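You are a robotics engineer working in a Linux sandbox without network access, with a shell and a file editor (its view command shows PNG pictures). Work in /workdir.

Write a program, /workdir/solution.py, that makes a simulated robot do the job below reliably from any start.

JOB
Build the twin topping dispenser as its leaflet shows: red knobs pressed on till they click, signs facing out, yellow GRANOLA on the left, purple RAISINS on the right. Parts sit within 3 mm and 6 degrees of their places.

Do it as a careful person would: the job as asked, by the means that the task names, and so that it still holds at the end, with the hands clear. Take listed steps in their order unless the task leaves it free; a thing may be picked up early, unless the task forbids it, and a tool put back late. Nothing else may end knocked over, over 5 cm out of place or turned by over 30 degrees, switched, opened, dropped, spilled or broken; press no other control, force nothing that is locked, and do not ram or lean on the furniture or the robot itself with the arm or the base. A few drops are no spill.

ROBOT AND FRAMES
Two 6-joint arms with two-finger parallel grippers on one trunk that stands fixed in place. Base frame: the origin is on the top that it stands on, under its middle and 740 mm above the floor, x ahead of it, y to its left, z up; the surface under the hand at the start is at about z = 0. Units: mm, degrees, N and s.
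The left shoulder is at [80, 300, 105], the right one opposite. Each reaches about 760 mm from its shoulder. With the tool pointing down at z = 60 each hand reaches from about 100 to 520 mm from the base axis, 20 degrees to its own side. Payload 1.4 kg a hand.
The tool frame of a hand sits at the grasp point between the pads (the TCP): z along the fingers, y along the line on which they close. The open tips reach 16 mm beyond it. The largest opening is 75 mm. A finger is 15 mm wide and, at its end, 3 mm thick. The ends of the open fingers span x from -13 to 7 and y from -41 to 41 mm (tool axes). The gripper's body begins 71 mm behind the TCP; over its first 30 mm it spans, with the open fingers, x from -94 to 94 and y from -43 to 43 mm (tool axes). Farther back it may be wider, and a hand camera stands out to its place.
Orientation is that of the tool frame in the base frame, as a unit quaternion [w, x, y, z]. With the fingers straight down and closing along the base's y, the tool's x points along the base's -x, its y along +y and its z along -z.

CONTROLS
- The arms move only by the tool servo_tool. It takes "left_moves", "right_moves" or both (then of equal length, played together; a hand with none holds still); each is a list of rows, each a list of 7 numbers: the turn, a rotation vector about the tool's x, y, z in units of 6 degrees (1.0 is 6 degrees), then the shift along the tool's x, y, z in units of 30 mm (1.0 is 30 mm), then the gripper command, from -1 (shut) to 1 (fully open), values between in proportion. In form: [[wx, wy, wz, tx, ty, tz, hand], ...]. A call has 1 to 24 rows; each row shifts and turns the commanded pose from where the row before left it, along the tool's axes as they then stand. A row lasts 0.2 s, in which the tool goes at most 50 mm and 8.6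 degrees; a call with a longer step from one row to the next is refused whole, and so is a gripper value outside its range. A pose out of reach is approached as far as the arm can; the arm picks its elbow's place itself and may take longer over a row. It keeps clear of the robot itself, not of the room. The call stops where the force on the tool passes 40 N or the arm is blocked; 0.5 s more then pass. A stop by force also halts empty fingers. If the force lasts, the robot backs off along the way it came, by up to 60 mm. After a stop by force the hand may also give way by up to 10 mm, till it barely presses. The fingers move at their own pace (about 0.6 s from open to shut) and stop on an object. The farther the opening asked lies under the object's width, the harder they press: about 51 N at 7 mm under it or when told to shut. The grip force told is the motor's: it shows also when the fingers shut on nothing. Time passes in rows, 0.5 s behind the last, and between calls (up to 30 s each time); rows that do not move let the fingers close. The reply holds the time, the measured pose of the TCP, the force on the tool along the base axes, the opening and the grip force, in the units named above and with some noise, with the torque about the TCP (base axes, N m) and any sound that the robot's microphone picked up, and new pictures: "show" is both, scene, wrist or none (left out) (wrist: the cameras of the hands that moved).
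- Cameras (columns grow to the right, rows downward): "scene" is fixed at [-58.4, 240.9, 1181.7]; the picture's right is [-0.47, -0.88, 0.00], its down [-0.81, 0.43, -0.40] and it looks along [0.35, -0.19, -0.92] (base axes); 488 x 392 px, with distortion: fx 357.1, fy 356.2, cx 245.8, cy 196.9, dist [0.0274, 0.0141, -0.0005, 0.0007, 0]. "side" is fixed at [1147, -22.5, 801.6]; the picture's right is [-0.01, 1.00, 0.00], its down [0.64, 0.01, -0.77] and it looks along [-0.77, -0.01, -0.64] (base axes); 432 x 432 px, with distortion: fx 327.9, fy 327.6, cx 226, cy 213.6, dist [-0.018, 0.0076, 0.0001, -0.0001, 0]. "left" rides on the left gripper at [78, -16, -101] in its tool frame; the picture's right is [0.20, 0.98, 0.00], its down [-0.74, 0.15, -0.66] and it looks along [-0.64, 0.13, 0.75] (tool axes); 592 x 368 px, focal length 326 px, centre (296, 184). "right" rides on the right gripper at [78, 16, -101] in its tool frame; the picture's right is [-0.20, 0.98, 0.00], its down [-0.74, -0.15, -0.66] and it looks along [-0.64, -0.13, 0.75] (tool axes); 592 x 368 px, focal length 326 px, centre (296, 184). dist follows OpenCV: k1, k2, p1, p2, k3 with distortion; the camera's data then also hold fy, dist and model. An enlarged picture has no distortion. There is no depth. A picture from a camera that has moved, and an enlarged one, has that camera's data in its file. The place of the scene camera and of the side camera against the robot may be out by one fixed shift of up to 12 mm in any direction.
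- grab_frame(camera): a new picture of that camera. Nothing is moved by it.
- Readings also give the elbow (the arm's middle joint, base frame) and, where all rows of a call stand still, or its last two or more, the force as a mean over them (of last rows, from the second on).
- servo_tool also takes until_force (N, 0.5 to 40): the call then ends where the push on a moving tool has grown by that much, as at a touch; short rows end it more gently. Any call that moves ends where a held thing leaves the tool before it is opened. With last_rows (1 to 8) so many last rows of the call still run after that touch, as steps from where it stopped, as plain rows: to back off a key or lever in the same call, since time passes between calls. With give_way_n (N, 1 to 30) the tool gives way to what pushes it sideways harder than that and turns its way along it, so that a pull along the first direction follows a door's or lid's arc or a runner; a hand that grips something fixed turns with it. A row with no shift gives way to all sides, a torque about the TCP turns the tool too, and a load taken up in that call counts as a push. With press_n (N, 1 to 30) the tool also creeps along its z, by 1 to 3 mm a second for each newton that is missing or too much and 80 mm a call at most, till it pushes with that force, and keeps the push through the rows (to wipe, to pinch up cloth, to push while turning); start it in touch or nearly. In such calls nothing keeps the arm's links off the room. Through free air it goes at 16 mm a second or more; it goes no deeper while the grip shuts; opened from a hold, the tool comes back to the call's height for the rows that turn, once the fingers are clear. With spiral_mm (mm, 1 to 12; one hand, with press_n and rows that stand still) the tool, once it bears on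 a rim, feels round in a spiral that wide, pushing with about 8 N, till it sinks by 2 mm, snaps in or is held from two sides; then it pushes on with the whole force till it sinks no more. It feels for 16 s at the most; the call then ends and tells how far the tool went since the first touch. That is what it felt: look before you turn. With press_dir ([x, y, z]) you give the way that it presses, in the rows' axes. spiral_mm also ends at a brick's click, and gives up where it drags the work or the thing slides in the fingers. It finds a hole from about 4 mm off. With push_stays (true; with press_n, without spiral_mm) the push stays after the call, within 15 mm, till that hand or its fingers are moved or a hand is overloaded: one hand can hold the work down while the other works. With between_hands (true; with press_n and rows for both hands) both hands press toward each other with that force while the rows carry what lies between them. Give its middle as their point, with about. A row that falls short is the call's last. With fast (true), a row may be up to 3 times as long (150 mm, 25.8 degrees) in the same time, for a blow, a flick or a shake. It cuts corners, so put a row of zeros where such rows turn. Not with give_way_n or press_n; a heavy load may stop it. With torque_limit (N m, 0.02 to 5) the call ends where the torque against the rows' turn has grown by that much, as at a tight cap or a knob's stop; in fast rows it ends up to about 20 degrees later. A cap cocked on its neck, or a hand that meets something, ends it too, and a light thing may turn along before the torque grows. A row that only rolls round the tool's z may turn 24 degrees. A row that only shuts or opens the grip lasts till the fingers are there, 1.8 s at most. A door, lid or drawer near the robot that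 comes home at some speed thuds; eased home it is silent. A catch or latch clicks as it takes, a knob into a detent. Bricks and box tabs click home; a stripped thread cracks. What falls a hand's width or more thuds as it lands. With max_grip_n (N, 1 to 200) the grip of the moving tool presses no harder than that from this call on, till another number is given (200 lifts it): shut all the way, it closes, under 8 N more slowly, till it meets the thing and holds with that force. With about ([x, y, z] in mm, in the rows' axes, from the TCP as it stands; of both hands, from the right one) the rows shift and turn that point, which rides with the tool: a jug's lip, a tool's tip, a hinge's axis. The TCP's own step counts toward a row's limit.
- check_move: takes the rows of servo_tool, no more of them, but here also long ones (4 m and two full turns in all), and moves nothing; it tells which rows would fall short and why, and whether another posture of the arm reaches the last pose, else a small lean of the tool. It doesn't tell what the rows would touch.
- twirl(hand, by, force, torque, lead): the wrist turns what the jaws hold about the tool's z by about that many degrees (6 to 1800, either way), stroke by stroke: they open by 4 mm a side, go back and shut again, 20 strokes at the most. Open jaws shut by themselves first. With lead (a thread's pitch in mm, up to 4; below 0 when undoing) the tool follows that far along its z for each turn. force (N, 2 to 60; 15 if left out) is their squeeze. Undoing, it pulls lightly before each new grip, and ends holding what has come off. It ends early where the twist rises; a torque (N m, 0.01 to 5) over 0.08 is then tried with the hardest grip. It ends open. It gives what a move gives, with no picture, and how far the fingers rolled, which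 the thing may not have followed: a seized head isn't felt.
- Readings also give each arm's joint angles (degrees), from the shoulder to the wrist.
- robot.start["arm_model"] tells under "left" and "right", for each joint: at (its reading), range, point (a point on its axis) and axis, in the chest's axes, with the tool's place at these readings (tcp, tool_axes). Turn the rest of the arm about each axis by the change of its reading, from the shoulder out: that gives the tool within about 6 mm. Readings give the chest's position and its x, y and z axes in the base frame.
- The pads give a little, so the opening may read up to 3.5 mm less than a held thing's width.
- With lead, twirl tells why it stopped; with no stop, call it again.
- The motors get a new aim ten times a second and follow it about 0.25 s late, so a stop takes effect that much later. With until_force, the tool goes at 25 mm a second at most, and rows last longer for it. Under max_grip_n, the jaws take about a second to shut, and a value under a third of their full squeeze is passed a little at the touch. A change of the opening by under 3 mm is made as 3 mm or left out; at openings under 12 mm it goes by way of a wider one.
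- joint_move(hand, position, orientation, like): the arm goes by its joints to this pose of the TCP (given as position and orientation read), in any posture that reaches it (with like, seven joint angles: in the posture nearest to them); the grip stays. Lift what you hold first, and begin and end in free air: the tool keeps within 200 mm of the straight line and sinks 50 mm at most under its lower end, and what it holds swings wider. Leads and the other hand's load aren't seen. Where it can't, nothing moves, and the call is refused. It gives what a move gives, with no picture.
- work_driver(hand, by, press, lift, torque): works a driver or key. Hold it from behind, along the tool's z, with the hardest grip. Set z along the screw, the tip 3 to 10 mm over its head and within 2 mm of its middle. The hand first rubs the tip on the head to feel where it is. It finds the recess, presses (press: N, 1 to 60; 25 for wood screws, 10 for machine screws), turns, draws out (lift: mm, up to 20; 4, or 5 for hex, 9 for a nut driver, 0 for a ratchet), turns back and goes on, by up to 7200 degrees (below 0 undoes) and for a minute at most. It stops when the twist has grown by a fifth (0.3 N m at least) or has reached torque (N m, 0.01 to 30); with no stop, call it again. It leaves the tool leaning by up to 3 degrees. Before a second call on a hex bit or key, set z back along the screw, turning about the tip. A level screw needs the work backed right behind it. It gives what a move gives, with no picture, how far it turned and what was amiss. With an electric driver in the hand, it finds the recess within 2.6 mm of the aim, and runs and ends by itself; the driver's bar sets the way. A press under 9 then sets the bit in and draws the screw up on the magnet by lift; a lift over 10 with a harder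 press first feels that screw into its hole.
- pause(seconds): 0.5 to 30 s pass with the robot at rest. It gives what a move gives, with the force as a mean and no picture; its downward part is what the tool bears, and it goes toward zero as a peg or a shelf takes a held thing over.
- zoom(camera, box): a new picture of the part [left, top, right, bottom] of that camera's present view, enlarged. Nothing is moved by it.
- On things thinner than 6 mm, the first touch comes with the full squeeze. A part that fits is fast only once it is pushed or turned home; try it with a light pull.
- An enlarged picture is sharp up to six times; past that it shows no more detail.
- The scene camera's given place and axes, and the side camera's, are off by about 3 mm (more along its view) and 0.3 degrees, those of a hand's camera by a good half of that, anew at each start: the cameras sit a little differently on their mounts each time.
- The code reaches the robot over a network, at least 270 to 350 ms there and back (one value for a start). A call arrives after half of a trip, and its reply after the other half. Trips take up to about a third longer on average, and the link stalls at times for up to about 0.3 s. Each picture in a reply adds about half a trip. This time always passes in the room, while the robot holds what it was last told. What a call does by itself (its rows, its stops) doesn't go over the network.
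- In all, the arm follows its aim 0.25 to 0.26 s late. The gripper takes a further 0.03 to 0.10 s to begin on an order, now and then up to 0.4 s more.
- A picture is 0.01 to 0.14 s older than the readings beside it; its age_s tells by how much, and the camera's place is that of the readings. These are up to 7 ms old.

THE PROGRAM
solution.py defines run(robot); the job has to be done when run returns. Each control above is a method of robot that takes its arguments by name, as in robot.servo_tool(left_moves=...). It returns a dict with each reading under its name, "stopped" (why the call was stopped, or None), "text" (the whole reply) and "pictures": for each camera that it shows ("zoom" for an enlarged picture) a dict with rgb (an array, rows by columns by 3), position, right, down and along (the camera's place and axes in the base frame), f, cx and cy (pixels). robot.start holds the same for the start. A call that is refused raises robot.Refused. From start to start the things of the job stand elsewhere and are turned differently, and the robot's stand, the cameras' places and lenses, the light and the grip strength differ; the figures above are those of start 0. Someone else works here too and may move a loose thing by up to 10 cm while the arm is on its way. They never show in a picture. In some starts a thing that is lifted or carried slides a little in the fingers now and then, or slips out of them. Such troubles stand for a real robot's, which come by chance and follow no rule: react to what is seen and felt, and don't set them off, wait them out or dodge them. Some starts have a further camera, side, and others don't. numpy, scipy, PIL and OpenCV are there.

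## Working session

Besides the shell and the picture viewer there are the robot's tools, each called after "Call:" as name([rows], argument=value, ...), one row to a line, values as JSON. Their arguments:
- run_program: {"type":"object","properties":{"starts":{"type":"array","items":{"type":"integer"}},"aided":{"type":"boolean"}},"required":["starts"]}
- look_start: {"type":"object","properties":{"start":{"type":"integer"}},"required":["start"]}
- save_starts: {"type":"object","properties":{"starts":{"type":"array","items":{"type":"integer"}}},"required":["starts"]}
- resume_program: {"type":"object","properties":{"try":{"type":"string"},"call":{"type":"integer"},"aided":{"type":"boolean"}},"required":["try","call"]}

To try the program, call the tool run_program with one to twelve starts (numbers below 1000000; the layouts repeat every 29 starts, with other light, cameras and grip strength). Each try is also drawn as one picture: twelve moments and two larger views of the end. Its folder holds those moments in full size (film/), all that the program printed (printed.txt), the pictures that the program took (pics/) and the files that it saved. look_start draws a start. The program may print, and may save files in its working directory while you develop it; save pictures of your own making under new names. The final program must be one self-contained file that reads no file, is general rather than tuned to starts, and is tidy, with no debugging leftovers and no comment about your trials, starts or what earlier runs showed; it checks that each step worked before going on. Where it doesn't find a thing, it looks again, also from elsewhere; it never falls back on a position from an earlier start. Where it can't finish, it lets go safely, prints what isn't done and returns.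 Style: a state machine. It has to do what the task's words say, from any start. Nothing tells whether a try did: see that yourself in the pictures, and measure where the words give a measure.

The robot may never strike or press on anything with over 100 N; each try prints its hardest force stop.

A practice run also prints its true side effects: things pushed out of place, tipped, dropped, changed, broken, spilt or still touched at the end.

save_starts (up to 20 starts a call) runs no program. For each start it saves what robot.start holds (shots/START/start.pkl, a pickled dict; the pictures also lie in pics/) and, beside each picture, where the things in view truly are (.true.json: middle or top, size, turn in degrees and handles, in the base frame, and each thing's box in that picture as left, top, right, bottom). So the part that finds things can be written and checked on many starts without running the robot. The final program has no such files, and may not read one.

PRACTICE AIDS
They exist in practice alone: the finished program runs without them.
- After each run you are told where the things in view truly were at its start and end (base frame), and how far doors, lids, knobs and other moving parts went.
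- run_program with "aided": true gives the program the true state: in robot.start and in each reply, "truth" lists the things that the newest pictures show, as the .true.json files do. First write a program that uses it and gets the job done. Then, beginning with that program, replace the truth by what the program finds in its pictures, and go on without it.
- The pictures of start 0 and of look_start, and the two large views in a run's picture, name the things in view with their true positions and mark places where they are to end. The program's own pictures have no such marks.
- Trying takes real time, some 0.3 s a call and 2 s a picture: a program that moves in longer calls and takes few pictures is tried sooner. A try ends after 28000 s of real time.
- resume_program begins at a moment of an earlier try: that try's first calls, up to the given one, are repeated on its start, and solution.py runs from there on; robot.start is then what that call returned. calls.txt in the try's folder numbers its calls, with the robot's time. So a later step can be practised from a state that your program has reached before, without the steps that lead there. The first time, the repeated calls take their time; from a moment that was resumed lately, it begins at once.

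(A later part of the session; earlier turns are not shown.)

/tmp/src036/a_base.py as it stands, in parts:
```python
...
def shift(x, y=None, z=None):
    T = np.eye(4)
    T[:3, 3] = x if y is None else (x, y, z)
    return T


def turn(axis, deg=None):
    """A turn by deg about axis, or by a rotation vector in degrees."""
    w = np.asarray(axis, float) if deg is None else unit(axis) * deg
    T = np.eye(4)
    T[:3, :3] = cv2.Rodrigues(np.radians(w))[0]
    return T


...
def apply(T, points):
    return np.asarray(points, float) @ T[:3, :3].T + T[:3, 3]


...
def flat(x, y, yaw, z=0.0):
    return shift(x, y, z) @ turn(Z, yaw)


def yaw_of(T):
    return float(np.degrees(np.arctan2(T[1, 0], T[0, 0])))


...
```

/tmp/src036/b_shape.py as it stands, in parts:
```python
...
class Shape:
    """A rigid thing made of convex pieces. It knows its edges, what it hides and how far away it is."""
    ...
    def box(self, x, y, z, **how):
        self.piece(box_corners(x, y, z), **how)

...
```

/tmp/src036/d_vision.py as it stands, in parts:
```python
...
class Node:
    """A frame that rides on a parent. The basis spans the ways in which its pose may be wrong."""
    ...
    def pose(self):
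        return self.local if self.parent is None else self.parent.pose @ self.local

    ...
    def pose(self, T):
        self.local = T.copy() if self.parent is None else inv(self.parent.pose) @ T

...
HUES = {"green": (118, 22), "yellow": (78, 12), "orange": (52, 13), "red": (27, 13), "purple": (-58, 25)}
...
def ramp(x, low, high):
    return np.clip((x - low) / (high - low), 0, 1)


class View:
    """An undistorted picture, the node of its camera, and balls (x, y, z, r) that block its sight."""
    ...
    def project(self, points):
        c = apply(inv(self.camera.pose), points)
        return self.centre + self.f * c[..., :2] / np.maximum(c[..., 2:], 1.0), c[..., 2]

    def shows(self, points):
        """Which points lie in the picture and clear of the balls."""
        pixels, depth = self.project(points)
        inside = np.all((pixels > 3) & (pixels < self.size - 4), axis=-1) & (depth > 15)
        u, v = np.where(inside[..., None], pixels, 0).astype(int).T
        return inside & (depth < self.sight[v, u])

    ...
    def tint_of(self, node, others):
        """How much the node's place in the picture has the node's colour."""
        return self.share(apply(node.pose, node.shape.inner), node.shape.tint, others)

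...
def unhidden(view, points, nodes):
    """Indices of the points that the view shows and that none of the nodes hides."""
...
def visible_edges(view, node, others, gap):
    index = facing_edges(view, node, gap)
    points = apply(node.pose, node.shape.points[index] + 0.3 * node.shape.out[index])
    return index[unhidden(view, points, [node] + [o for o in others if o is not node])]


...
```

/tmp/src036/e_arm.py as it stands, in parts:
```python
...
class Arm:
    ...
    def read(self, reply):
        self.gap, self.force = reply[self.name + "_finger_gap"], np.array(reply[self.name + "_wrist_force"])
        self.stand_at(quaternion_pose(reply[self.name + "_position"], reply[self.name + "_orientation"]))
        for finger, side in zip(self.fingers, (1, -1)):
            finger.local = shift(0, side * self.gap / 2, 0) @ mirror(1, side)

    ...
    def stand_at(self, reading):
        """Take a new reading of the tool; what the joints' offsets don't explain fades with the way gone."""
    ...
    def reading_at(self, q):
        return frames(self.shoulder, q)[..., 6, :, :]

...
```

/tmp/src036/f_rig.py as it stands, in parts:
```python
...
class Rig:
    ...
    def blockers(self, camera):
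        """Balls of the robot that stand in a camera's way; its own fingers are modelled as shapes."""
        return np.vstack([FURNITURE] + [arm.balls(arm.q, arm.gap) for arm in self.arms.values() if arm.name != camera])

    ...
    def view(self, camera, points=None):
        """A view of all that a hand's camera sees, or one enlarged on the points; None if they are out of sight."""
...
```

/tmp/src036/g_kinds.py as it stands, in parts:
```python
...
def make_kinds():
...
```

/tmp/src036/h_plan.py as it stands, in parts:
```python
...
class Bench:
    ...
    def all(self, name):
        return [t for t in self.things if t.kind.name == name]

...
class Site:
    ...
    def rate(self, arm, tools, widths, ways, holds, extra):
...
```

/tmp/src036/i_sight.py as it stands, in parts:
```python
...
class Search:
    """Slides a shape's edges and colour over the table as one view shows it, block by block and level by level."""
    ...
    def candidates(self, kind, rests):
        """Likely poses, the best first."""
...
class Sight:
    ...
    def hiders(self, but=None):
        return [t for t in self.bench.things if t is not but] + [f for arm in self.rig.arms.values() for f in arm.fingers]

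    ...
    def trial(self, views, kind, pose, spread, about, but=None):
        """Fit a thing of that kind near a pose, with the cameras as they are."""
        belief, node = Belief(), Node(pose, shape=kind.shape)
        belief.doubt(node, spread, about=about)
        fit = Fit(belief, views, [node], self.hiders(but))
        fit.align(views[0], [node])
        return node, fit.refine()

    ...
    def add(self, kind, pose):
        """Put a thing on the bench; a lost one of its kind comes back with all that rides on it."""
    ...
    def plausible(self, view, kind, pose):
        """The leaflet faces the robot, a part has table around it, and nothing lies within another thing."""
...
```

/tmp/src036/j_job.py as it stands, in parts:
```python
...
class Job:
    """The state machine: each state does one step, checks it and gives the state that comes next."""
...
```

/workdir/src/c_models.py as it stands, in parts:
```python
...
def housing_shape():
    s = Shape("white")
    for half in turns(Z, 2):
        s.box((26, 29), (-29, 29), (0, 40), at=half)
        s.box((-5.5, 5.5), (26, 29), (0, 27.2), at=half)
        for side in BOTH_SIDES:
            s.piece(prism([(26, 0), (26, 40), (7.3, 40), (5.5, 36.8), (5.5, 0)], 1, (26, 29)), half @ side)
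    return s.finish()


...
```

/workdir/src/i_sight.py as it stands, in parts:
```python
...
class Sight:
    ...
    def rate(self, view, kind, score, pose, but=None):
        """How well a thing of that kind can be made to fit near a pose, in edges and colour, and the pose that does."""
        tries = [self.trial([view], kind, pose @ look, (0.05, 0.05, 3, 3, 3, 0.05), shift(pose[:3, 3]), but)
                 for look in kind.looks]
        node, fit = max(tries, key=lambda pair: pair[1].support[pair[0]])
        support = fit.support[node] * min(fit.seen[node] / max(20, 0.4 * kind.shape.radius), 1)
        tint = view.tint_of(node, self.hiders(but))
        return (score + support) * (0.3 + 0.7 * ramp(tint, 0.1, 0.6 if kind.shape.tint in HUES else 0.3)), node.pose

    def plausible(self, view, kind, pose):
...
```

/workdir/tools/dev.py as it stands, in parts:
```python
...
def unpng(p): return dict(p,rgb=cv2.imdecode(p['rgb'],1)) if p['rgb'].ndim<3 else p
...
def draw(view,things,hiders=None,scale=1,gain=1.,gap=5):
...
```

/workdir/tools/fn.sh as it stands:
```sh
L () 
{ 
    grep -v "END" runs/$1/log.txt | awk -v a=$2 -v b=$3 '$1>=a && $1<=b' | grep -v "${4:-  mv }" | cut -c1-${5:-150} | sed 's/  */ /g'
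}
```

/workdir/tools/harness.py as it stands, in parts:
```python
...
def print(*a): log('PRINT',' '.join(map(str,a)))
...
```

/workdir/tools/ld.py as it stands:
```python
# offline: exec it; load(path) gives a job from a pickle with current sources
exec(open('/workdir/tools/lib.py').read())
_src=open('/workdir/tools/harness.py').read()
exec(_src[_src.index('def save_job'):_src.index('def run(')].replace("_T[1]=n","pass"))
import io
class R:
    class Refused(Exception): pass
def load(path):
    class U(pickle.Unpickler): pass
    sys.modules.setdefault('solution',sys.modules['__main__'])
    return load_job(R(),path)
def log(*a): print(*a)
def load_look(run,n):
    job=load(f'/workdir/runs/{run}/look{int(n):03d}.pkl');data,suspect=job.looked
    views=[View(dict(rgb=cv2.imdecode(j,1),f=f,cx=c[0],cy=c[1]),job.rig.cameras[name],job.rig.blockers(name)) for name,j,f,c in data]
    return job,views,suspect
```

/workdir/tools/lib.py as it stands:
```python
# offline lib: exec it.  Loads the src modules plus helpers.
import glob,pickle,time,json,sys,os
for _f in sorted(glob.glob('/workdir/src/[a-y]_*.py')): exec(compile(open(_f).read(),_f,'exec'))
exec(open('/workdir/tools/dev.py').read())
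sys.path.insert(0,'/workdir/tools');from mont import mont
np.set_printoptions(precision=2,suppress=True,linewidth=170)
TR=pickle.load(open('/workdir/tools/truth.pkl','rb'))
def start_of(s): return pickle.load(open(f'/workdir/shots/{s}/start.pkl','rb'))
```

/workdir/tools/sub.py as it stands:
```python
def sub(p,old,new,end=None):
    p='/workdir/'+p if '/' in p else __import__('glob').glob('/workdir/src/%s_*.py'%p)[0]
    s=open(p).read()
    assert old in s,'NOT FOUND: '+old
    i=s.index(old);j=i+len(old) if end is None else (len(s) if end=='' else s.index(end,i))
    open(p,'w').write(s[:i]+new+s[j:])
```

```bash
cd /workdir && . tools/fn.sh; L 036_start43 334 500 "  mv \|== choose" 130 | grep -i "hous\|hou " | head -40; echo; L 036_start43 880 956 "  mv " 140 | head; grep -n "housing" runs/036_start43/log.txt | grep "ADD" | tail -2; cat tools/lk.py
```

```text
 334.1 c146 RATE housing 0.17
 334.1 c146 RATE housing 0.19
 334.1 c146 RATE housing 0.24
 334.1 c146 RATE housing 0.25
 334.1 c146 RATE housing 0.15
 334.1 c146 RATE housing 0.10
 334.1 c146 RATE housing 0.11
 334.1 c146 RATE housing 0.32
 334.1 c146 RATE housing 0.14
 334.1 c146 RATE housing 0.10
 334.1 c146 RATE housing 0.13
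 334.1 c149 RATE housing 0.29
 334.1 c149 PRINT confirm: the housing isn't where it was
 334.1 c149 FORGET housing [592.3 28.5 29.0]
 386.1 c168 ADD housing [ 93.4 444.0 20.0] 1.13 
 412.8 c183 RATE housing 0.51
 412.8 c183 RATE housing 0.15
 412.8 c183 RATE housing 0.56
 412.8 c183 RATE housing 0.51
 412.8 c183 RATE housing 0.19
 412.8 c183 RATE housing 0.12
 412.8 c183 RATE housing 0.13
 412.8 c183 RATE housing 0.24
 412.8 c183 RATE housing 0.23
 412.8 c183 RATE housing 0.18
 412.8 c183 RATE housing 0.07
 412.8 c184 proof hou 147/0.62 lea 44/0.09
 412.8 c184 RATE housing 0.58

 881.5 c477 == release housing left st 1 cost 0.0 w 58 [ 0.0 0.0 32.0] [0.0 0.0 0.0] cpu 102
 884.9 c479 == inspect housing left st 1 cost 0.0 w 58 [ 0.0 0.0 32.0] [0.0 0.0 0.0] cpu 102
 884.9 c482 look88 le+ri+si 0.4s d [ 0.2 -0.2 0.0 0.1 0.7 -0.2] *402/0.66 sta 679/0.58 hop 57/0.27 lea 69/0.28
 884.9 c482 proof hou 402/0.66
 884.9 c482 PRINT housing 1: [ 0.2 -0.2 0.0 0.1 0.7 -0.2] TRUE [ 0.1 0.5 -0.4] yaw 0 tilt 0
 884.9 c482 == choose cpu 102
 884.9 c484 TEXT left hand would fall short: row 23, 24 (row 23: the arm would meet the robot's body; short by 8.0 mm and 0.0 degrees; anoth
 884.9 c484 == choose cpu 107
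 884.9 c486 TEXT left hand would fall short: row 23, 24 (row 23: the arm would meet the robot's body; short by 8.0 mm and 0.0 degrees; anoth
 884.9 c486 == choose cpu 123
176: 300.1 c132   ADD housing [603.4  17.2  29.0] 0.84 PHANTOM?
227: 386.1 c168   ADD housing [ 93.4 444.0  20.0] 1.13 
# montage of looks (re-fitted with current sources): lk.py rundir cols scale n[:view[:x,y,w,h]] ...   (n with suffix b = before the fit, r = raw)
exec(open('/workdir/tools/ld.py').read())
d,cols,sc=sys.argv[1],int(sys.argv[2]),float(sys.argv[3]);ims=[]
for a in sys.argv[4:]:
    n,*rest=a.split(':');job,views,sus=load_look(d,n.rstrip('br'))
    if n[-1] not in 'br':
        L=sus.local if sus else None;fit,ch=job.sight.study(views,sus);print(end="" if ch is None else "CHANGE %s "%twist(ch))
        if sus: print(n,sus.kind.name,twist(inv(L)@sus.local),fit.seen[sus],round(fit.support[sus],2))
    for k,v in enumerate(views):
        if rest and str(k) not in rest[0]: continue
        im=draw(v,job.bench.things if n[-1]!='r' else [],job.sight.hiders(),scale=sc,gain=1.3,gap=6)
        if len(rest)>1: x,y,w,h=(int(float(t)*sc) for t in rest[1].split(','));im=im[y:y+h,x:x+w].copy()
        cv2.putText(im,n,(3,14),0,.5,(255,255,255),1);ims.append(im)
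mont(ims,'/workdir/v/a.png',cols)
```

```bash
cd /workdir && cat src/d_vision.py | sed -n 95,346p
```

```text
        """The slope across an edge that noise alone makes."""
        if "grain" not in self.cache:
            strips = cv2.blur(self.levels(), (1, 7))[::7]
            slope = np.sqrt(((strips[:, 2:] - strips[:, :-2]) ** 2).mean(2)) / 2
            self.cache["grain"] = max(float(np.percentile(slope, 35)), 0.1)
        return self.cache["grain"]

    def edge_maps(self, blur):
        """For eight edge directions, how clearly such an edge lies at each pixel, in hundredths."""
        if blur not in self.cache:
            a = b = 0
            for channel in cv2.split(self.levels()):
                channel = cv2.GaussianBlur(channel, (0, 0), 0.9)
                gx, gy = cv2.Sobel(channel, -1, 1, 0, scale=0.072), cv2.Sobel(channel, -1, 0, 1, scale=0.072)
                a, b = a + gx * gx - gy * gy, b + 2 * gx * gy
            strength = np.hypot(a, b) + 1e-6
            noise = max(float(np.median(strength[::4, ::4])), 0.01)
            level = 100 * strength / (strength + 14 * noise + 0.5 * cv2.blur(strength, (7, 7)))
            maps = np.zeros((8,) + level.shape, np.int8)
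            for k, (c, s) in enumerate(turns(Z, 8)[:, :2, 0].tolist()):
                m = cv2.dilate(level * (np.maximum(a * c + b * s, 0) / strength) ** 2, np.ones((blur, blur), np.uint8))
                m = cv2.GaussianBlur(m, (0, 0), 0.5 * blur)
                maps[k] = m - 0.6 * cv2.blur(m, (10 * blur + 1, 10 * blur + 1))
            self.cache[blur] = maps
        return self.cache[blur]

    def likeness(self, colours, tint):
        """How much colours look like a tint, from 0 to 1, beside the grey of the table."""
        r, g, b = np.moveaxis(colours.astype(np.float32) / self.grey.astype(np.float32), -1, 0)
        u, v = (r - g) / (r + g + b + 0.25), (0.5 * (r + g) - b) / (r + g + b + 0.25)
        chroma, bright = np.hypot(u, v), (r + g + b) / 3
        if tint in HUES:
            hue, width = HUES[tint]
            return ramp(chroma, 0.04, 0.11) * np.exp(-0.5 * (wrap(np.degrees(np.arctan2(v, u)) - hue) / width) ** 2)
        if tint == "grey":
            return ramp(chroma, 0.07, 0.035)
        if tint == "clear":
            return ramp(-u - v, 0, 0.04) * ramp(bright, 0.5, 0.75) * ramp(chroma, 0.16, 0.1)
        return ramp(chroma, 0.12, 0.06) * (ramp(bright, 0.95, 0.7) if tint == "dark" else ramp(bright, 0.9, 1.2))

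    def tint_of(self, node, others):
        """How much the node's place in the picture has the node's colour."""
        return self.share(apply(node.pose, node.shape.inner), node.shape.tint, others)

    def share(self, points, tint, hiders):
        u, v = self.project(points[unhidden(self, points, hiders)])[0].round().astype(int).T
        return float(self.likeness(self.rgb[v, u], tint).sum() / max(len(u), 4))

    def surroundings(self, node):
        """Points of the table that are seen just outside a thing's outline."""
        eye, points = self.camera.pose[:3, 3], apply(node.pose, node.shape.hull)
        shadow = eye + (points - eye) * (eye[2] / np.maximum(eye[2] - points[:, 2:], 10))
        return shadow[np.argmax(COMPASS @ shadow.T, axis=1)] + 9 * COMPASS


def unhidden(view, points, nodes):
    """Indices of the points that the view shows and that none of the nodes hides."""
    index, eye = np.flatnonzero(view.shows(points)), view.camera.pose[:3, 3]
    for node in nodes:
        if len(index):
            U = inv(node.pose)
            index = index[~node.shape.hides(apply(U, eye), apply(U, points[index]))]
    return index


def facing_edges(view, node, gap):
    """Indices of the node's edge points that face the view, about gap pixels apart."""
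    shape = node.shape
    rays = shape.points - apply(inv(node.pose), view.camera.pose[:3, 3])
    distance = np.linalg.norm(rays, axis=1)
    index = np.flatnonzero(shape.rank < EDGE_STEP * view.f / (distance * gap))
    rays = rays[index] / distance[index, None]
    face1, face2 = (rays * shape.n1[index]).sum(1), (rays * shape.n2[index]).sum(1)
    crease = (np.minimum(face1, face2) < 0) | shape.clear[index] | shape.hollow[index]
    across = np.linalg.norm(cross(rays, shape.run[index]), axis=1)
    dense = shape.rank[index] < EDGE_STEP * view.f * across / (distance[index] * gap)
    return index[np.where(shape.smooth[index], face1 * face2 < 0, crease) & dense & (across > 0.35)]


def visible_edges(view, node, others, gap):
    index = facing_edges(view, node, gap)
    points = apply(node.pose, node.shape.points[index] + 0.3 * node.shape.out[index])
    return index[unhidden(view, points, [node] + [o for o in others if o is not node])]


def edge_geometry(view, node, index):
    """World points, their pixels, the edges' normals in the picture and the pixels' rate per mm."""
    T, C = node.pose, view.camera.pose
    points = apply(T, node.shape.points[index])
    c = (points - C[:3, 3]) @ C[:3, :3]
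    c[:, 2] = np.maximum(c[:, 2], 1.0)
    ray = c[:, :2] / c[:, 2:]
    run = node.shape.run[index] @ T[:3, :3].T @ C[:3, :3]
    tangent = unit(run[:, :2] - ray * run[:, 2:])
    normal = np.c_[-tangent[:, 1], tangent[:, 0]]
    rate = np.c_[normal, -(normal * ray).sum(1)] * (view.f / c[:, 2:])
    return points, view.centre + view.f * ray, normal, rate @ C[:3, :3].T


def direction_bins(normal):
    return np.round(np.arctan2(normal[:, 1], normal[:, 0]) * 8 / np.pi).astype(int) % 8


def edge_peaks(view, pixels, normal, reach):
    """The three clearest edges across each model edge: their offsets and how sure they are."""
    steps = np.arange(-reach - 2, reach + 3, dtype=np.float32)
    taps = np.array([-3, -1.5, 0, 1.5, 3], np.float32)
    n = normal.astype(np.float32)[:, None, None, :]
    grid = pixels.astype(np.float32)[:, None, None, :] + n * steps[:, None, None] \
        + n[..., ::-1] * np.float32([1, -1]) * taps[:, None]
    image = cv2.remap(view.levels(), grid.reshape(len(pixels), -1, 2), None, cv2.INTER_LINEAR,
                      borderMode=cv2.BORDER_REPLICATE)
    profile = image.reshape(len(pixels), len(steps), len(taps), 3).mean(2)
    slope = np.sqrt(((profile[:, 2:] - profile[:, :-2]) ** 2).mean(2)) / 2
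    before, here, after = slope[:, :-2], slope[:, 1:-1], slope[:, 2:]
    height = np.where((here > before) & (here >= after), here, 0)
    best = np.argsort(-height, axis=1)[:, :3]
    before, here, after, height = (np.take_along_axis(a, best, 1) for a in (before, here, after, height))
    offset = steps[2:-2][best] + np.clip(0.5 * (after - before) / np.maximum(2 * here - before - after, 1e-6), -1, 1)
    sure = height ** 2 / (height ** 2 + (4.5 * view.grain()) ** 2 + (0.25 * height[:, :1]) ** 2)
    return offset, sure ** 2


# ---------------------------------------------------------------- fitting shapes to pictures


class Fit:
    """Moves all doubtful nodes within their doubt till the things' edges meet those in the views."""

    def __init__(self, belief, views, things, hiders):
        self.belief, self.views, self.things, self.hiders = belief, views, things, hiders
        chains = [n for end in things + [v.camera for v in views] for n in end.chain()]
        self.free = [n for n in dict.fromkeys(chains) if n in belief.slots]
        self.slots = np.concatenate([belief.slots[n] for n in self.free])
        ends = np.cumsum([n.basis.shape[1] for n in self.free])
        self.columns = {n: slice(end - n.basis.shape[1], end) for n, end in zip(self.free, ends)}
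        self.origin = [n.local for n in self.free]
        self.covariance = belief.covariance[np.ix_(self.slots, self.slots)]
        self.prior = self.hessian = np.linalg.inv(self.covariance)
        self.error, self.rough = np.zeros(len(self.slots)), self.covariance
        self.support, self.seen = {}, {}

    def move_to(self, error):
        self.error = error
        for node, origin in zip(self.free, self.origin):
            node.local = origin @ untwist(node.basis @ error[self.columns[node]])

    def jacobian(self, view, node, points, rate):
        motion = np.zeros((6, len(self.slots)))
        for sign, end in ((1, node), (-1, view.camera)):
            T = np.eye(4)
            for link in end.chain():
                T = T @ link.local
                if link in self.columns:
                    spin, slide = np.radians(T[:3, :3] @ link.basis[:3]), T[:3, :3] @ link.basis[3:]
                    motion[:, self.columns[link]] += sign * np.vstack([spin, slide + cross(T[:3, 3], spin.T).T])
        return np.hstack([cross(points, rate), rate]) @ motion

    def template(self, view, pairs):
        parts = [edge_geometry(view, node, index) for node, index in pairs]
        rows = [self.jacobian(view, node, part[0], part[3]) for (node, _), part in zip(pairs, parts)]
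        return np.concatenate([p[1] for p in parts]), np.concatenate([p[2] for p in parts]), np.concatenate(rows)

    def align(self, view, things):
        """Find the things roughly, by sliding their edges over the view in likely attitudes."""
        pairs = [(t, visible_edges(view, t, self.hiders, 8)) for t in things]
        total = sum(len(index) for _, index in pairs)
        if total < 12:
            return
        pairs = [(t, index[::1 + total // 130]) for t, index in pairs]
        pixels, normal, J = self.template(view, pairs)
        sliding = np.linalg.solve(normal.T @ normal + 0.01 * np.eye(2), normal.T @ J)
        bending = J - normal @ sliding
        slide_spread = sliding @ self.rough @ sliding.T + 4 * np.eye(2)
        gain = self.rough @ sliding.T @ np.linalg.inv(slide_spread)
        root = np.linalg.cholesky(self.rough - gain @ sliding @ self.rough + 1e-9 * np.eye(len(J.T)))
        _, sizes, modes = np.linalg.svd(bending @ root / np.sqrt(len(J)), full_matrices=False)
        reach = int(min(3 * np.sqrt(np.linalg.eigvalsh(slide_spread)[-1]), 120))
        if reach < 9 and sizes[0] < 2:
            return
        counts = np.minimum((sizes[:3] / 1.6).astype(int), (4, 2, 1))
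        steps = np.arange(-reach, reach + 1, 2)
        shifts = np.stack(np.meshgrid(steps, steps), -1)
        unlikely = 0.004 * (shifts @ np.linalg.inv(slide_spread) * shifts).sum(-1)
        maps = np.pad(view.edge_maps(3), ((0, 0), (reach, reach), (reach, reach)))
        start, best = self.error, (-np.inf, self.error)
        for amounts in itertools.product(*(np.arange(-c, c + 1) * 2.4 / (c + 0.5) for c in counts)):
            error = start + root @ modes[:3].T @ amounts
            self.move_to(error)
            pixels = np.concatenate([view.project(apply(t.pose, t.shape.points[index]))[0] for t, index in pairs])
            pixels = np.clip(pixels.round().astype(int), 0, view.size - 1)
            score = np.zeros(unlikely.shape, np.int16)
            for (u, v), k in zip(pixels.tolist(), direction_bins(normal).tolist()):
                score += maps[k, v:v + 2 * reach + 1:2, u:u + 2 * reach + 1:2]
            score = score / (100 * len(pixels)) - unlikely - 0.004 * np.square(amounts).sum()
            if score.max() > best[0]:
                best = score.max(), error + gain @ shifts.reshape(-1, 2)[score.argmax()]
        self.move_to(best[1])
        self.rough = np.linalg.inv(np.linalg.inv(self.rough) + J.T @ J / len(J))

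    def refine(self, reaches=(8, 4, 3)):
        """Sets, for each thing, how many of its edge points are seen and what share of them is met."""
        pairs, met = [], np.zeros(0)
        for stage, reach in enumerate(reaches):
            if stage == 0 or reaches[stage - 1] > 4:
                pairs = [(v, t, visible_edges(v, t, self.hiders, 7)) for v in self.views for t in self.things]
                pairs = [pair for pair in pairs if len(pair[2]) > 2]
            if not pairs:
                break
            parts = []
            for view, thing, index in pairs:
                points, pixels, normal, rate = edge_geometry(view, thing, index)
                slack = np.hypot(0.45, 0.12 * np.linalg.norm(rate, axis=1))
                crowd = np.full(len(index), 1 / (2 + len(index) / 40))
                parts.append((self.jacobian(view, thing, points, rate), *edge_peaks(view, pixels, normal, reach),
                              slack, crowd))
            J, offset, sure, slack, crowd = (np.concatenate(c) for c in zip(*parts))
            step = np.zeros(len(self.error))
            for width in np.geomspace(0.5 * reach, 0.12 * reach, 6):
                spread = np.hypot(width, slack)
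                like = sure * np.exp(-0.5 * ((offset - (J @ step)[:, None]) / spread[:, None]) ** 2)
                share = like / (0.12 + like.sum(1, keepdims=True))
                weight = share.sum(1) * crowd / spread ** 2
                aim = (share * offset).sum(1) / np.maximum(share.sum(1), 1e-9)
                self.hessian = self.prior + J.T @ (J * weight[:, None])
                step = np.linalg.solve(self.hessian, J.T @ (weight * aim) - self.prior @ self.error)
            self.move_to(self.error + step)
            met = (sure * np.exp(-0.5 * ((offset - (J @ step)[:, None]) / (slack[:, None] + 0.35)) ** 2)).max(1)
        owners = np.array([self.things.index(t) for _, t, index in pairs for _ in index], int)
        for k, thing in enumerate(self.things):
            self.seen[thing] = int((owners == k).sum())
            self.support[thing] = float(met[owners == k].sum() / max(self.seen[thing], 1)) if pairs else 0.0
        return self

    def evidence(self, thing):
        """How many more of the thing's edge points are met than would be by chance."""
        return self.seen[thing] * (self.support[thing] - 0.22)

    def undo(self):
        self.move_to(np.zeros(len(self.error)))

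    def accept(self):
        """Hand what was learnt on to all other nodes in the belief."""
        belief = self.belief
        gain = belief.covariance[:, self.slots] @ self.prior
        change = gain @ self.error
        covariance = belief.covariance - gain @ (self.covariance - np.linalg.inv(self.hessian)) @ gain.T
        belief.covariance = (covariance + covariance.T) / 2
        for node, slots in belief.slots.items():
            if node not in self.columns:
                node.local = node.local @ untwist(node.basis @ change[slots])
```

```bash
cd /workdir && cat tools/pv.py; python tools/pv.py 0.9 036_start43; ls -la v/*.png | head -3
```

```text
# pv.py run... : panorama with believed things -> v/a.png
exec(open('/workdir/tools/ld.py').read())
import glob
ims=[]
for run in sys.argv[2:]:
    P=pickle.load(open(f'runs/{run}/pano.pkl','rb'));js=sorted(glob.glob(f'runs/{run}/job[0-9]*.pkl'),key=lambda p:int(re.findall(r'job(\d+)',p)[0]))
    job=load(js[0]);v=View(unpng(P['pic']),job.rig.cameras['scene']);ims.append(draw(v,job.bench.things,scale=float(sys.argv[1]),gap=3))
H=max(i.shape[0] for i in ims);cv2.imwrite('v/a.png',np.hstack([np.pad(i,((0,H-i.shape[0]),(0,4),(0,0))) for i in ims]))
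print([i.shape for i in ims])
[(607, 975, 3)]
-rw-r--r-- 1 agent agent  728723 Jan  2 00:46 v/a.png
-rw-r--r-- 1 agent agent 1061689 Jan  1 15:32 v/b.png
-rw-r--r-- 1 agent agent 3604422 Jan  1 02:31 v/c.png
```

View /workdir/v/a.png

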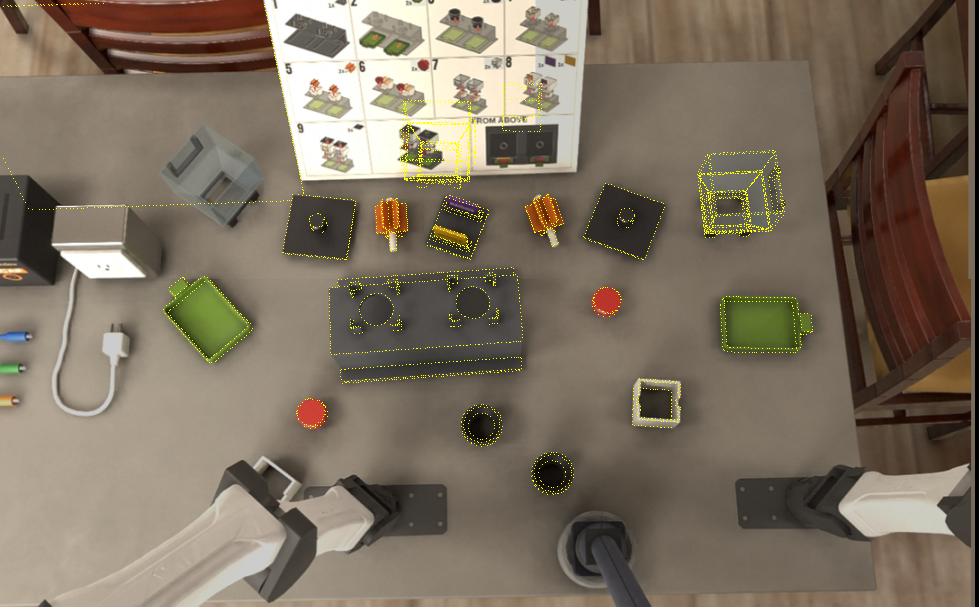

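View /workdir/runs/036_start43/film.png

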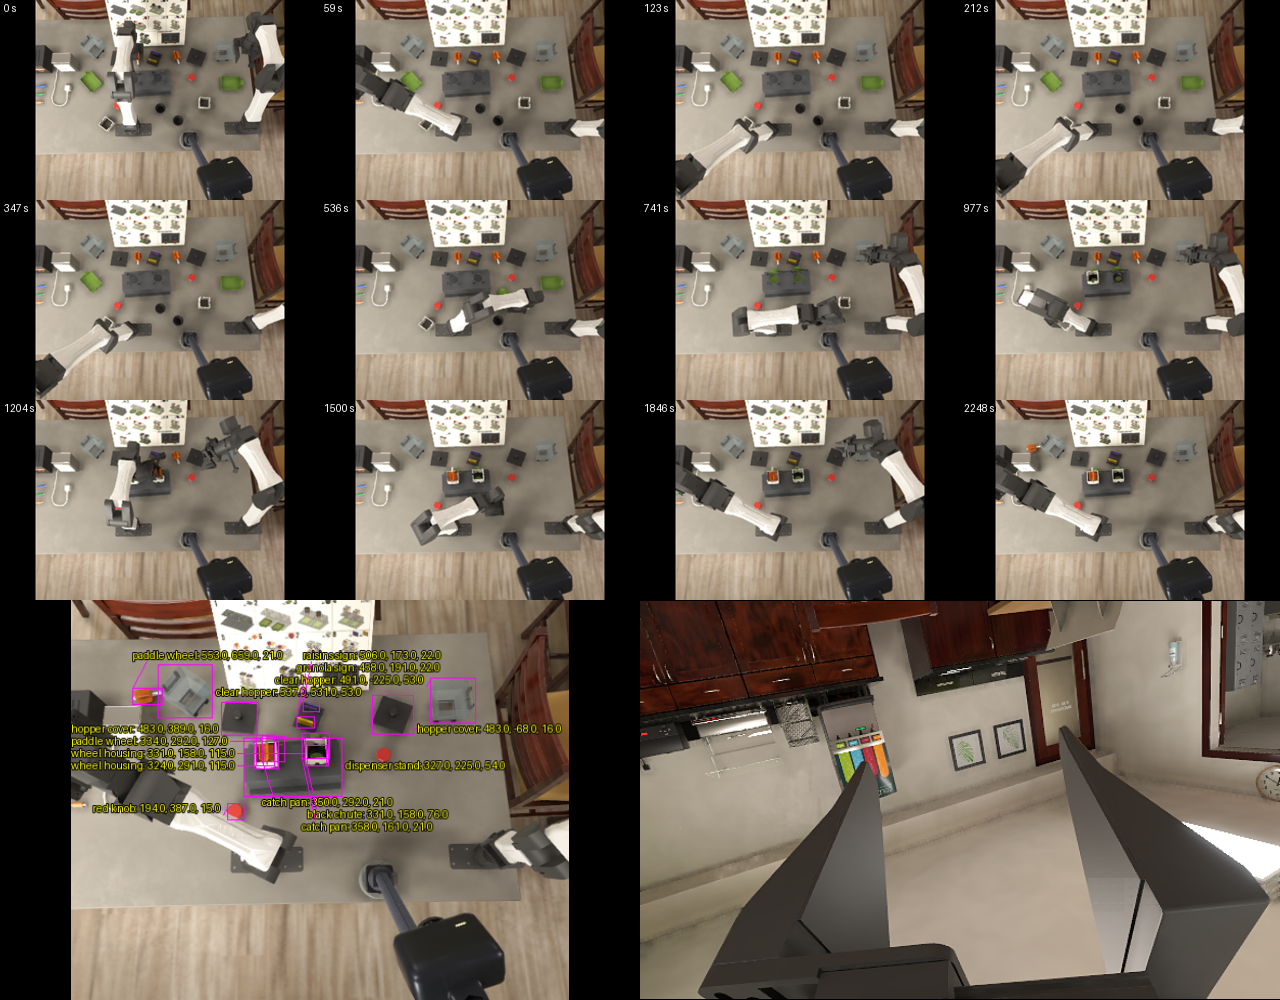

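```bash
cd /workdir && cat tools/t8.py; cat > /tmp/d6.py <<'EOF'
exec(open('/workdir/tools/ld.py').read())
import glob
run='036_start43'
P=pickle.load(open(f'runs/{run}/pano.pkl','rb'));js=sorted(glob.glob(f'runs/{run}/job[0-9]*.pkl'),key=lambda p:int(re.findall(r'job(\d+)',p)[0]))
job=load(js[0]);s=job.sight;job.bench.things=[]
for h,a in job.rig.arms.items(): a.stand_at(a.reading_at(P['q'][h]))
v=View(unpng(P['pic']),job.rig.cameras['scene'],job.rig.blockers('scene'));k=job.bench.kinds['leaflet']
c=Search(v,6.).candidates(k,[k.delivered])
for sc,p in [x for x in c if s.plausible(v,k,x[1])][:14]:
    w,q=s.rate(v,k,sc,p);n=Node(q,shape=k.shape)
    print(round(sc,2),p[:2,3].round(),round(yaw_of(p)),'->',round(w,2),q[:2,3].round(),round(yaw_of(q)),round(v.tint_of(n,[]),2),len(unhidden(v,apply(q,k.shape.inner),[])),len(visible_edges(v,n,[],7)))
for y in (150,160,170):
    w,q=s.rate(v,k,0,flat(558,y,-90));n=Node(q,shape=k.shape);print(round(w,2),q[:2,3].round(),round(yaw_of(q)),round(v.tint_of(n,[]),2),len(visible_edges(v,n,[],7)))
print(len(k.shape.inner),k.shape.inner[:14].round())
EOF
python /tmp/d6.py
```

```text
# offline find on saved panoramas
exec(open('/workdir/tools/lib.py').read())
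class R:
    Refused=Exception
_K=make_kinds();make_kinds=lambda:_K
done=set()
for p in sorted(glob.glob('/workdir/runs/*/pano.pkl'))[::-1]:
    s=int(re.findall(r'start(\d+)',p)[0])
    if s in done or (sys.argv[1:] and str(s) not in sys.argv[1:]): continue
    done.add(s);P=pickle.load(open(p,'rb'));r=R();r.start=dict(P['start']);r.start['pictures']={k:unpng(v) for k,v in r.start['pictures'].items()}
    job=Job(r)
    for h,q in P['q'].items(): job.rig.arms[h].stand_at(job.rig.arms[h].reading_at(q))
    v=View(unpng(P['pic']),job.rig.cameras['scene'],job.rig.blockers('scene'));t0=time.time();job.sight.find(v)
    bad=[(t.kind.name,t.middle[:2].round()) for t in job.bench.things if t.kind.name not in('leaflet','rack') and not any(TRUE_KIND[u['name']]==t.kind.name and norm(u['centre']-t.middle)<30 for u in TR[s%29])]
    L=job.bench.all('leaflet');grey=min(v.share(v.surroundings(t),'grey',[]) for t in job.bench.things if t.kind.holds)
    print(s,'missing',job.sight.missing(),'unmatched',bad,'leaflet',L and (L[0].pose[:2,3].round(),round(yaw_of(L[0].pose))),'grey %.2f'%grey,'%.0fs'%(time.time()-t0),flush=True)
0.45 [522. 420.] -92 -> 0.73 [526. 519.] -91 0.66 40 184
0.44 [486. 216.] -89 -> 0.7 [486. 322.] -89 0.66 40 192
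0.43 [528. 624.] -89 -> 0.94 [529. 624.] -89 0.64 37 114
0.43 [492. 414.] -87 -> 0.72 [485. 513.] -90 0.71 40 213
0.4 [432. 564.] -87 -> 0.69 [426. 566.] -89 0.68 39 190
0.38 [414. 306.] -15 -> 0.52 [414. 303.] -14 0.73 40 214
0.37 [ 282. -114.] -179 -> 0.7 [ 282. -114.] -180 0.33 40 224
0.37 [126. 474.] -54 -> 0.51 [181. 385.] -56 0.61 40 200
0.36 [282. 570.] -92 -> 0.55 [281. 466.] -91 0.4 40 221
0.36 [ 48. 558.] -43 -> 0.47 [ 52. 557.] -44 0.99 33 100
0.36 [ 60. 648.] -71 -> 0.48 [ 57. 647.] -69 0.99 29 134
0.33 [294. 270.] 38 -> 0.47 [296. 267.] 37 0.58 40 207
0.3 [570.   0.] -89 -> 0.72 [571. 103.] -89 0.71 34 88
0.27 [ 12. 420.] -10 -> 0.39 [ 12. 422.] -8 0.88 16 110
0.37 [571. 152.] -89 0.85 88
0.37 [571. 160.] -89 0.86 88
0.38 [571. 171.] -89 0.84 88
40 [[ 155.   20.   34.]
 [-202.   35.   57.]
 [ 139.   54.   92.]
 [-122.   93.  158.]
 [ 188.  147.  251.]
 [  75.   99.  169.]
 [ -99.   59.   99.]
 [ 177.   99.  171.]
 [ -13.   15.   23.]
 [ 155.   49.   82.]
 [ 167.  127.  220.]
 [  19.  135.  231.]
 [  24.   88.  149.]
 [ 191.  142.  245.]]
```

```bash
cd /workdir && cat >> /tmp/d6.py <<'EOF'
print('---')
for y in (200,208,216):
    w,q=s.rate(v,k,0,flat(571,y,-89));n=Node(q,shape=k.shape);print(round(w,2),q[:2,3].round(),round(yaw_of(q)),round(v.tint_of(n,[]),2),len(visible_edges(v,n,[],7)))
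print([(round(sc,2),p[:2,3].round(),round(yaw_of(p))) for sc,p in c if abs(p[0,3]-571)<40], v.grey)
cv2.imwrite('v/a.png',draw(v,[n],scale=.9,gap=3))
EOF
python /tmp/d6.py | sed -n '/---/,$p'; sed -n 60,95p src/d_vision.py; ls runs/*/pano.pkl | wc -l
```

```text
---
0.51 [570. 207.] -89 0.87 87
0.44 [570. 209.] -89 0.87 87
0.52 [570. 212.] -89 0.88 87
[(np.float64(0.38), array([594., 798.]), -148), (np.float64(0.36), array([606.,  24.]), 36), (np.float64(0.3), array([ 558., -108.]), 82), (np.float64(0.3), array([570.,   0.]), -89), (np.float64(0.26), array([ 534., -204.]), -89), (np.float64(0.21), array([ 564., -306.]), 171)] [115. 103.  90.]

class View:
    """An undistorted picture, the node of its camera, and balls (x, y, z, r) that block its sight."""

    def __init__(self, picture, camera, balls=np.zeros((0, 4))):
        self.f, self.centre = picture["f"], np.array([picture["cx"], picture["cy"]]) - 0.5
        self.rgb, self.camera, self.cache = np.ascontiguousarray(picture["rgb"]), camera, {}
        self.size = np.array(self.rgb.shape[1::-1])
        self.sight = np.full(self.rgb.shape[:2], 9999, np.uint16)
        pixels, depth = self.project(balls[:, :3])
        for k in np.argsort(-depth):
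            if depth[k] > 1.5 * balls[k, 3] and np.abs(pixels[k]).max() < 1e4:
                radius = int(1.1 * self.f * balls[k, 3] / depth[k]) + 2
                cv2.circle(self.sight, tuple(pixels[k].astype(int).tolist()), radius, int(depth[k]), -1)
        u, v = self.project(TABLE_CORE[self.shows(TABLE_CORE)])[0].astype(int).T
        self.grey = np.percentile(self.rgb[v, u] if len(u) > 50 else self.rgb[::5, ::5].reshape(-1, 3), 60, axis=0) + 1

    def project(self, points):
        c = apply(inv(self.camera.pose), points)
        return self.centre + self.f * c[..., :2] / np.maximum(c[..., 2:], 1.0), c[..., 2]

    def shows(self, points):
        """Which points lie in the picture and clear of the balls."""
        pixels, depth = self.project(points)
        inside = np.all((pixels > 3) & (pixels < self.size - 4), axis=-1) & (depth > 15)
        u, v = np.where(inside[..., None], pixels, 0).astype(int).T
        return inside & (depth < self.sight[v, u])

    def levels(self):
        """The picture in units in which equal contrasts are about equally large."""
        if "levels" not in self.cache:
            self.cache["levels"] = cv2.GaussianBlur(100 * np.log(self.rgb.astype(np.float32) + 40), (0, 0), 0.6)
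        return self.cache["levels"]

    def grain(self):
        """The slope across an edge that noise alone makes."""
69
```

```bash
cd /workdir && cat > /tmp/d7.py <<'EOF'
exec(open('/workdir/tools/ld.py').read())
import glob
done=set()
for p in sorted(glob.glob('runs/*/pano.pkl'))[::-1]:
    s=int(re.findall(r'start(\d+)',p)[0]);d=os.path.dirname(p)
    if s in done: continue
    P=pickle.load(open(p,'rb'))
    try: job=load(d+'/job_end.pkl');L=job.bench.all('leaflet')[0]
    except Exception as e: print(s,'--');continue
    done.add(s)
    if s==43: L.pose=flat(570,210,-89)
    v=View(unpng(P['pic']),job.rig.cameras['scene'])
    def br(pts):
        u,w=v.project(pts[v.shows(pts)])[0].astype(int).T;return (v.rgb[w,u]/v.grey).mean(1)
    pts=apply(L.pose@turn(X,-30),np.array([(x,0,z) for x in range(-200,200,10) for z in range(5,290,10)],float))
    T=np.array([(x,y,0) for x in range(100,520,10) for y in range(-500,500,10)],float)
    print(s,L.pose[:2,3].round(),round(yaw_of(L.pose)),'grey',v.grey.round(),'leaf',np.percentile(br(pts),(25,40,60)).round(2),'%.2f'%v.shows(pts).mean(),'table',np.percentile(br(T),(50,85,95)).round(2))
EOF
python /tmp/d7.py; grep -n "TABLE_CORE =" -A2 src/d_vision.py;  grep -n "^HUES" -A2 src/d_vision.py
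```

```text
88 [ 566. -288.] -89 grey [128. 130. 129.] leaf [0.96 1.39 1.61] 1.00 table [0.94 1.14 1.26]
51 [563.  -1.] -89 grey [157. 149. 132.] leaf [0.89 1.33 1.55] 1.00 table [0.92 1.05 1.15]
44 [558.  62.] -90 grey [122. 116. 108.] leaf [0.97 1.49 1.71] 1.00 table [0.94 1.09 1.17]
43 [570. 210.] -89 grey [115. 104.  90.] leaf [1.42 1.92 2.26] 0.89 table [0.94 1.12 1.32]
37 [544.  31.] -94 grey [151. 148. 139.] leaf [0.91 1.33 1.52] 1.00 table [0.94 1.06 1.16]
35 [ 554. -106.] -89 grey [174. 171. 159.] leaf [0.89 1.35 1.51] 1.00 table [0.95 1.1  1.22]
34 [564. -66.] -87 grey [112. 108. 102.] leaf [0.92 1.42 1.69] 1.00 table [0.94 1.16 1.3 ]
32 [549. 115.] -87 grey [113. 108. 104.] leaf [1.05 1.55 1.77] 1.00 table [0.95 1.1  1.25]
59 [ 559. -307.] -90 grey [130. 125. 112.] leaf [1.08 1.52 1.8 ] 1.00 table [0.95 1.18 1.32]
54 [565. 101.] -89 grey [131. 121. 106.] leaf [0.91 1.42 1.59] 1.00 table [0.94 1.09 1.13]
46 [575.   5.] -88 grey [131. 123. 112.] leaf [1.33 1.91 2.08] 1.00 table [0.93 1.22 1.36]
41 [554.  62.] -89 grey [144. 136. 126.] leaf [0.87 1.36 1.6 ] 1.00 table [0.96 1.07 1.11]
38 [ 557. -327.] -91 grey [146. 138. 128.] leaf [0.88 1.35 1.56] 1.00 table [0.94 1.13 1.24]
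36 [513.  56.] -91 grey [166. 163. 153.] leaf [0.87 1.09 1.59] 0.99 table [0.95 1.06 1.2 ]
33 [ 563. -287.] -90 grey [134. 134. 131.] leaf [0.99 1.38 1.62] 1.00 table [0.96 1.1  1.19]
29 [553. -46.] -88 grey [124. 116. 103.] leaf [1.05 1.45 1.71] 1.00 table [0.96 1.1  1.26]
49 [561.  60.] -88 grey [147. 129. 115.] leaf [0.96 1.35 1.58] 1.00 table [0.95 1.09 1.16]
9 [ 552. -327.] -92 grey [136. 131. 126.] leaf [0.93 1.45 1.57] 1.00 table [0.93 1.17 1.36]
7 [585. -33.] -101 grey [142. 137. 126.] leaf [0.86 1.16 1.59] 1.00 table [0.93 1.08 1.16]
6 [ 559. -117.] -90 grey [133. 128. 116.] leaf [0.99 1.45 1.67] 1.00 table [0.93 1.11 1.25]
20 [570.  72.] -89 grey [131. 127. 122.] leaf [0.91 1.43 1.6 ] 1.00 table [0.94 1.1  1.14]
12 [554.  62.] -89 grey [147. 145. 145.] leaf [0.86 1.3  1.51] 1.00 table [0.95 1.08 1.12]
0 [550. -54.] -88 grey [97. 93. 86.] leaf [0.94 1.41 1.58] 1.00 table [0.93 1.06 1.13]
5 [553. -52.] -87 grey [109. 106. 105.] leaf [0.87 1.31 1.55] 1.00 table [0.94 1.11 1.21]
3 [553. 218.] -84 grey [150. 141. 119.] leaf [0.94 1.02 1.57] 0.91 table [0.92 1.11 1.16]
10 [567. -87.] -90 grey [139. 125. 115.] leaf [1.08 1.66 1.85] 1.00 table [0.96 1.21 1.41]
4 --
2 --
1 --
50:TABLE_CORE = np.mgrid[60:540:12, -540:540:12, 0:1].reshape(3, -1).T
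51-
52-
48:HUES = {"green": (118, 22), "yellow": (78, 12), "orange": (52, 13), "red": (27, 13), "purple": (-58, 25)}
49-COMPASS = turns(Z, 14)[:, :3, 0]
50-TABLE_CORE = np.mgrid[60:540:12, -540:540:12, 0:1].reshape(3, -1).T
```

```bash
cd /workdir && cat > /tmp/e.py <<'EOF'
exec(open('/workdir/tools/sub.py').read())
sub('c','''    s = Shape("white")
    s.box((-210, 210)''','''    s = Shape("paper")
    s.box((-210, 210)''')
sub('d','''(ramp(bright, 0.95, 0.7) if tint == "dark" else ramp(bright, 0.9, 1.2))''','''ramp(bright, *SHADES[tint])''')
sub('d','''COMPASS = ''','''SHADES = {"dark": (0.95, 0.7), "white": (0.9, 1.2), "paper": (1.15, 1.4)}
COMPASS = ''')
sub('i','''        tries = [self.trial([view], kind, pose @ look, (0.05, 0.05, 3, 3, 3, 0.05), shift(pose[:3, 3]), but)
                 for look in kind.looks]
        node, fit = max(tries, key=lambda pair: pair[1].support[pair[0]])
        support = fit.support[node] * min(fit.seen[node] / max(20, 0.4 * kind.shape.radius), 1)
        tint = view.tint_of(node, self.hiders(but))
        return (score + support) * (0.3 + 0.7 * ramp(tint, 0.1, 0.6 if kind.shape.tint in HUES else 0.3)), node.pose
''','''        rated = []
        for look in kind.looks:
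            node, fit = self.trial([view], kind, pose @ look, (0.05, 0.05, 3, 3, 3, 0.05), shift(pose[:3, 3]), but)
            support = fit.support[node] * min(fit.seen[node] / max(20, 0.4 * kind.shape.radius), 1)
            tint = ramp(view.tint_of(node, self.hiders(but)), 0.1, 0.6 if kind.shape.tint in (*HUES, "paper") else 0.3)
            rated.append(((score + support) * (0.3 + 0.7 * tint), node.pose))
        return max(rated, key=lambda pair: pair[0])
''')
EOF
python /tmp/e.py; cat > /tmp/d8.py <<'EOF'
exec(open('/workdir/tools/lib.py').read())
class R:
    Refused=Exception
_K=make_kinds();make_kinds=lambda:_K
done=set()
for p in sorted(glob.glob('/workdir/runs/*/pano.pkl'))[::-1]:
    s=int(re.findall(r'start(\d+)',p)[0])
    if s in done or s%2!=int(sys.argv[1]): continue
    done.add(s);P=pickle.load(open(p,'rb'));r=R();r.start=dict(P['start']);r.start['pictures']={k:unpng(v) for k,v in r.start['pictures'].items()}
    job=Job(r);S=job.sight
    for h,q in P['q'].items(): job.rig.arms[h].stand_at(job.rig.arms[h].reading_at(q))
    v=View(unpng(P['pic']),job.rig.cameras['scene'],job.rig.blockers('scene'));k=_K['leaflet']
    c=Search(v,6.).candidates(k,[k.delivered]);rated=[(*S.rate(v,k,*x),n) for n,x in enumerate([x for x in c[:80] if S.plausible(v,k,x[1])][:8])];rated.sort(key=lambda x:-x[0])
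    print(s,' | '.join('%.2f %s %d #%d t%.2f'%(w,q[:2,3].round(),yaw_of(q),n,v.tint_of(Node(q,shape=k.shape),[])) for w,q,n in rated[:3]),flush=True)
EOF
python /tmp/d8.py 0 > /tmp/f1.txt & python /tmp/d8.py 1 > /tmp/f2.txt; wait; cat /tmp/f1.txt /tmp/f2.txt
```

```text
88 1.16 [ 572. -289.] -89 #0 t0.59 | 0.77 [ 668. -349.] 178 #2 t0.63 | 0.72 [ 566. -231.] -87 #1 t0.55
44 1.27 [561.  65.] -88 #0 t0.68 | 0.76 [556.  59.] -87 #1 t0.68 | 0.64 [541. 171.] -82 #2 t0.50
34 1.23 [568. -62.] -87 #0 t0.65 | 0.74 [562.  22.] -90 #1 t0.66 | 0.64 [ 43. 144.] 27 #6 t0.50
32 1.27 [554. 114.] -87 #0 t0.62 | 1.13 [554. 114.] -87 #1 t0.62 | 0.79 [550. 111.] -85 #2 t0.64
54 1.28 [565. 100.] -89 #0 t0.60 | 1.06 [565. 100.] -89 #1 t0.60 | 0.36 [ 98. 718.] -83 #6 t0.47
46 1.31 [582.   4.] -88 #0 t0.73 | 0.97 [577.   3.] -86 #1 t0.79 | 0.83 [570.  86.] -87 #2 t0.68
38 1.18 [ 561. -329.] -91 #0 t0.59 | 0.78 [ 556. -331.] -89 #1 t0.64 | 0.67 [ 702. -196.] 166 #2 t0.63
36 0.96 [506. -23.] -88 #0 t0.65 | 0.91 [511.  45.] -90 #1 t0.61 | 0.44 [  8. 461.] 16 #3 t0.53
6 1.35 [ 558. -116.] -90 #0 t0.64 | 0.73 [ 545. -114.] -85 #1 t0.64 | 0.71 [ 722. -176.] 175 #3 t0.58
20 0.99 [566.  70.] -86 #0 t0.60 | 0.84 [566.  70.] -86 #1 t0.62 | 0.50 [573. -40.] -88 #2 t0.42
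12 1.21 [554.  60.] -89 #0 t0.61 | 1.02 [554.  60.] -89 #2 t0.61 | 0.86 [549.  58.] -88 #1 t0.62
0 1.03 [550. -56.] -87 #1 t0.63 | 0.90 [547.  26.] -87 #0 t0.61 | 0.59 [ 555. -167.] -87 #4 t0.41
10 1.29 [567. -90.] -89 #0 t0.60 | 0.81 [563. -95.] -87 #1 t0.68 | 0.81 [219. 358.] 20 #4 t0.62
4 1.23 [ 576. -315.] -89 #0 t0.62 | 1.03 [ 576. -315.] -89 #2 t0.62 | 0.78 [ 575. -209.] -89 #1 t0.50
2 1.07 [ 573. -150.] -93 #0 t0.55 | 0.81 [ 670. -318.] 169 #1 t0.62 | 0.69 [771. -14.] -176 #2 t0.68
51 1.03 [564.  -3.] -88 #0 t0.59 | 0.99 [564.  -3.] -88 #1 t0.59 | 0.65 [565. 114.] -93 #2 t0.53
43 0.68 [580. 323.] -125 #0 t0.68 | 0.61 [516. 291.] -76 #2 t0.66 | 0.57 [ 35. 606.] -55 #5 t0.96
37 1.35 [548.  34.] -93 #0 t0.62 | 0.96 [551.  85.] -93 #1 t0.57 | 0.57 [519. 135.] -89 #2 t0.44
35 1.22 [ 556. -104.] -89 #0 t0.58 | 1.08 [ 556. -104.] -89 #1 t0.58 | 0.90 [556.   3.] -89 #2 t0.54
59 1.29 [ 558. -308.] -89 #0 t0.63 | 1.04 [ 558. -309.] -89 #1 t0.63 | 0.59 [749. -48.] -170 #2 t0.69
41 1.04 [553.  58.] -87 #0 t0.62 | 0.61 [550.   1.] -71 #1 t0.60 | 0.61 [-61. 312.] 90 #2 t0.66
33 1.10 [ 567. -289.] -89 #0 t0.64 | 0.58 [ 564. -302.] -87 #3 t0.57 | 0.51 [ 568. -401.] -89 #1 t0.39
29 0.99 [556. -44.] -88 #0 t0.70 | 0.76 [557. -85.] -85 #1 t0.62 | 0.70 [198. 416.] 52 #3 t0.63
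49 0.87 [563.  46.] -85 #0 t0.57 | 0.80 [567.  46.] -86 #1 t0.54 | 0.72 [569.   2.] -88 #2 t0.57
9 1.29 [ 555. -327.] -91 #0 t0.60 | 1.01 [ 555. -332.] -91 #3 t0.56 | 0.70 [ 705. -185.] 172 #1 t0.65
7 1.27 [527. -32.] -90 #0 t0.64 | 1.07 [527. -33.] -90 #2 t0.64 | 0.84 [522.  30.] -88 #1 t0.60
5 0.98 [546. -58.] -86 #0 t0.63 | 0.94 [552. -99.] -87 #1 t0.61 | 0.53 [ 15. 563.] -32 #2 t0.77
3 0.95 [566. 110.] -84 #0 t0.67 | 0.78 [571. 112.] -85 #2 t0.60 | 0.50 [438. 144.] -88 #1 t0.37
1 1.16 [ 572. -298.] -89 #0 t0.61 | 0.44 [713. -51.] -169 #1 t0.36 | 0.43 [ 39. 624.] -32 #7 t0.55
```

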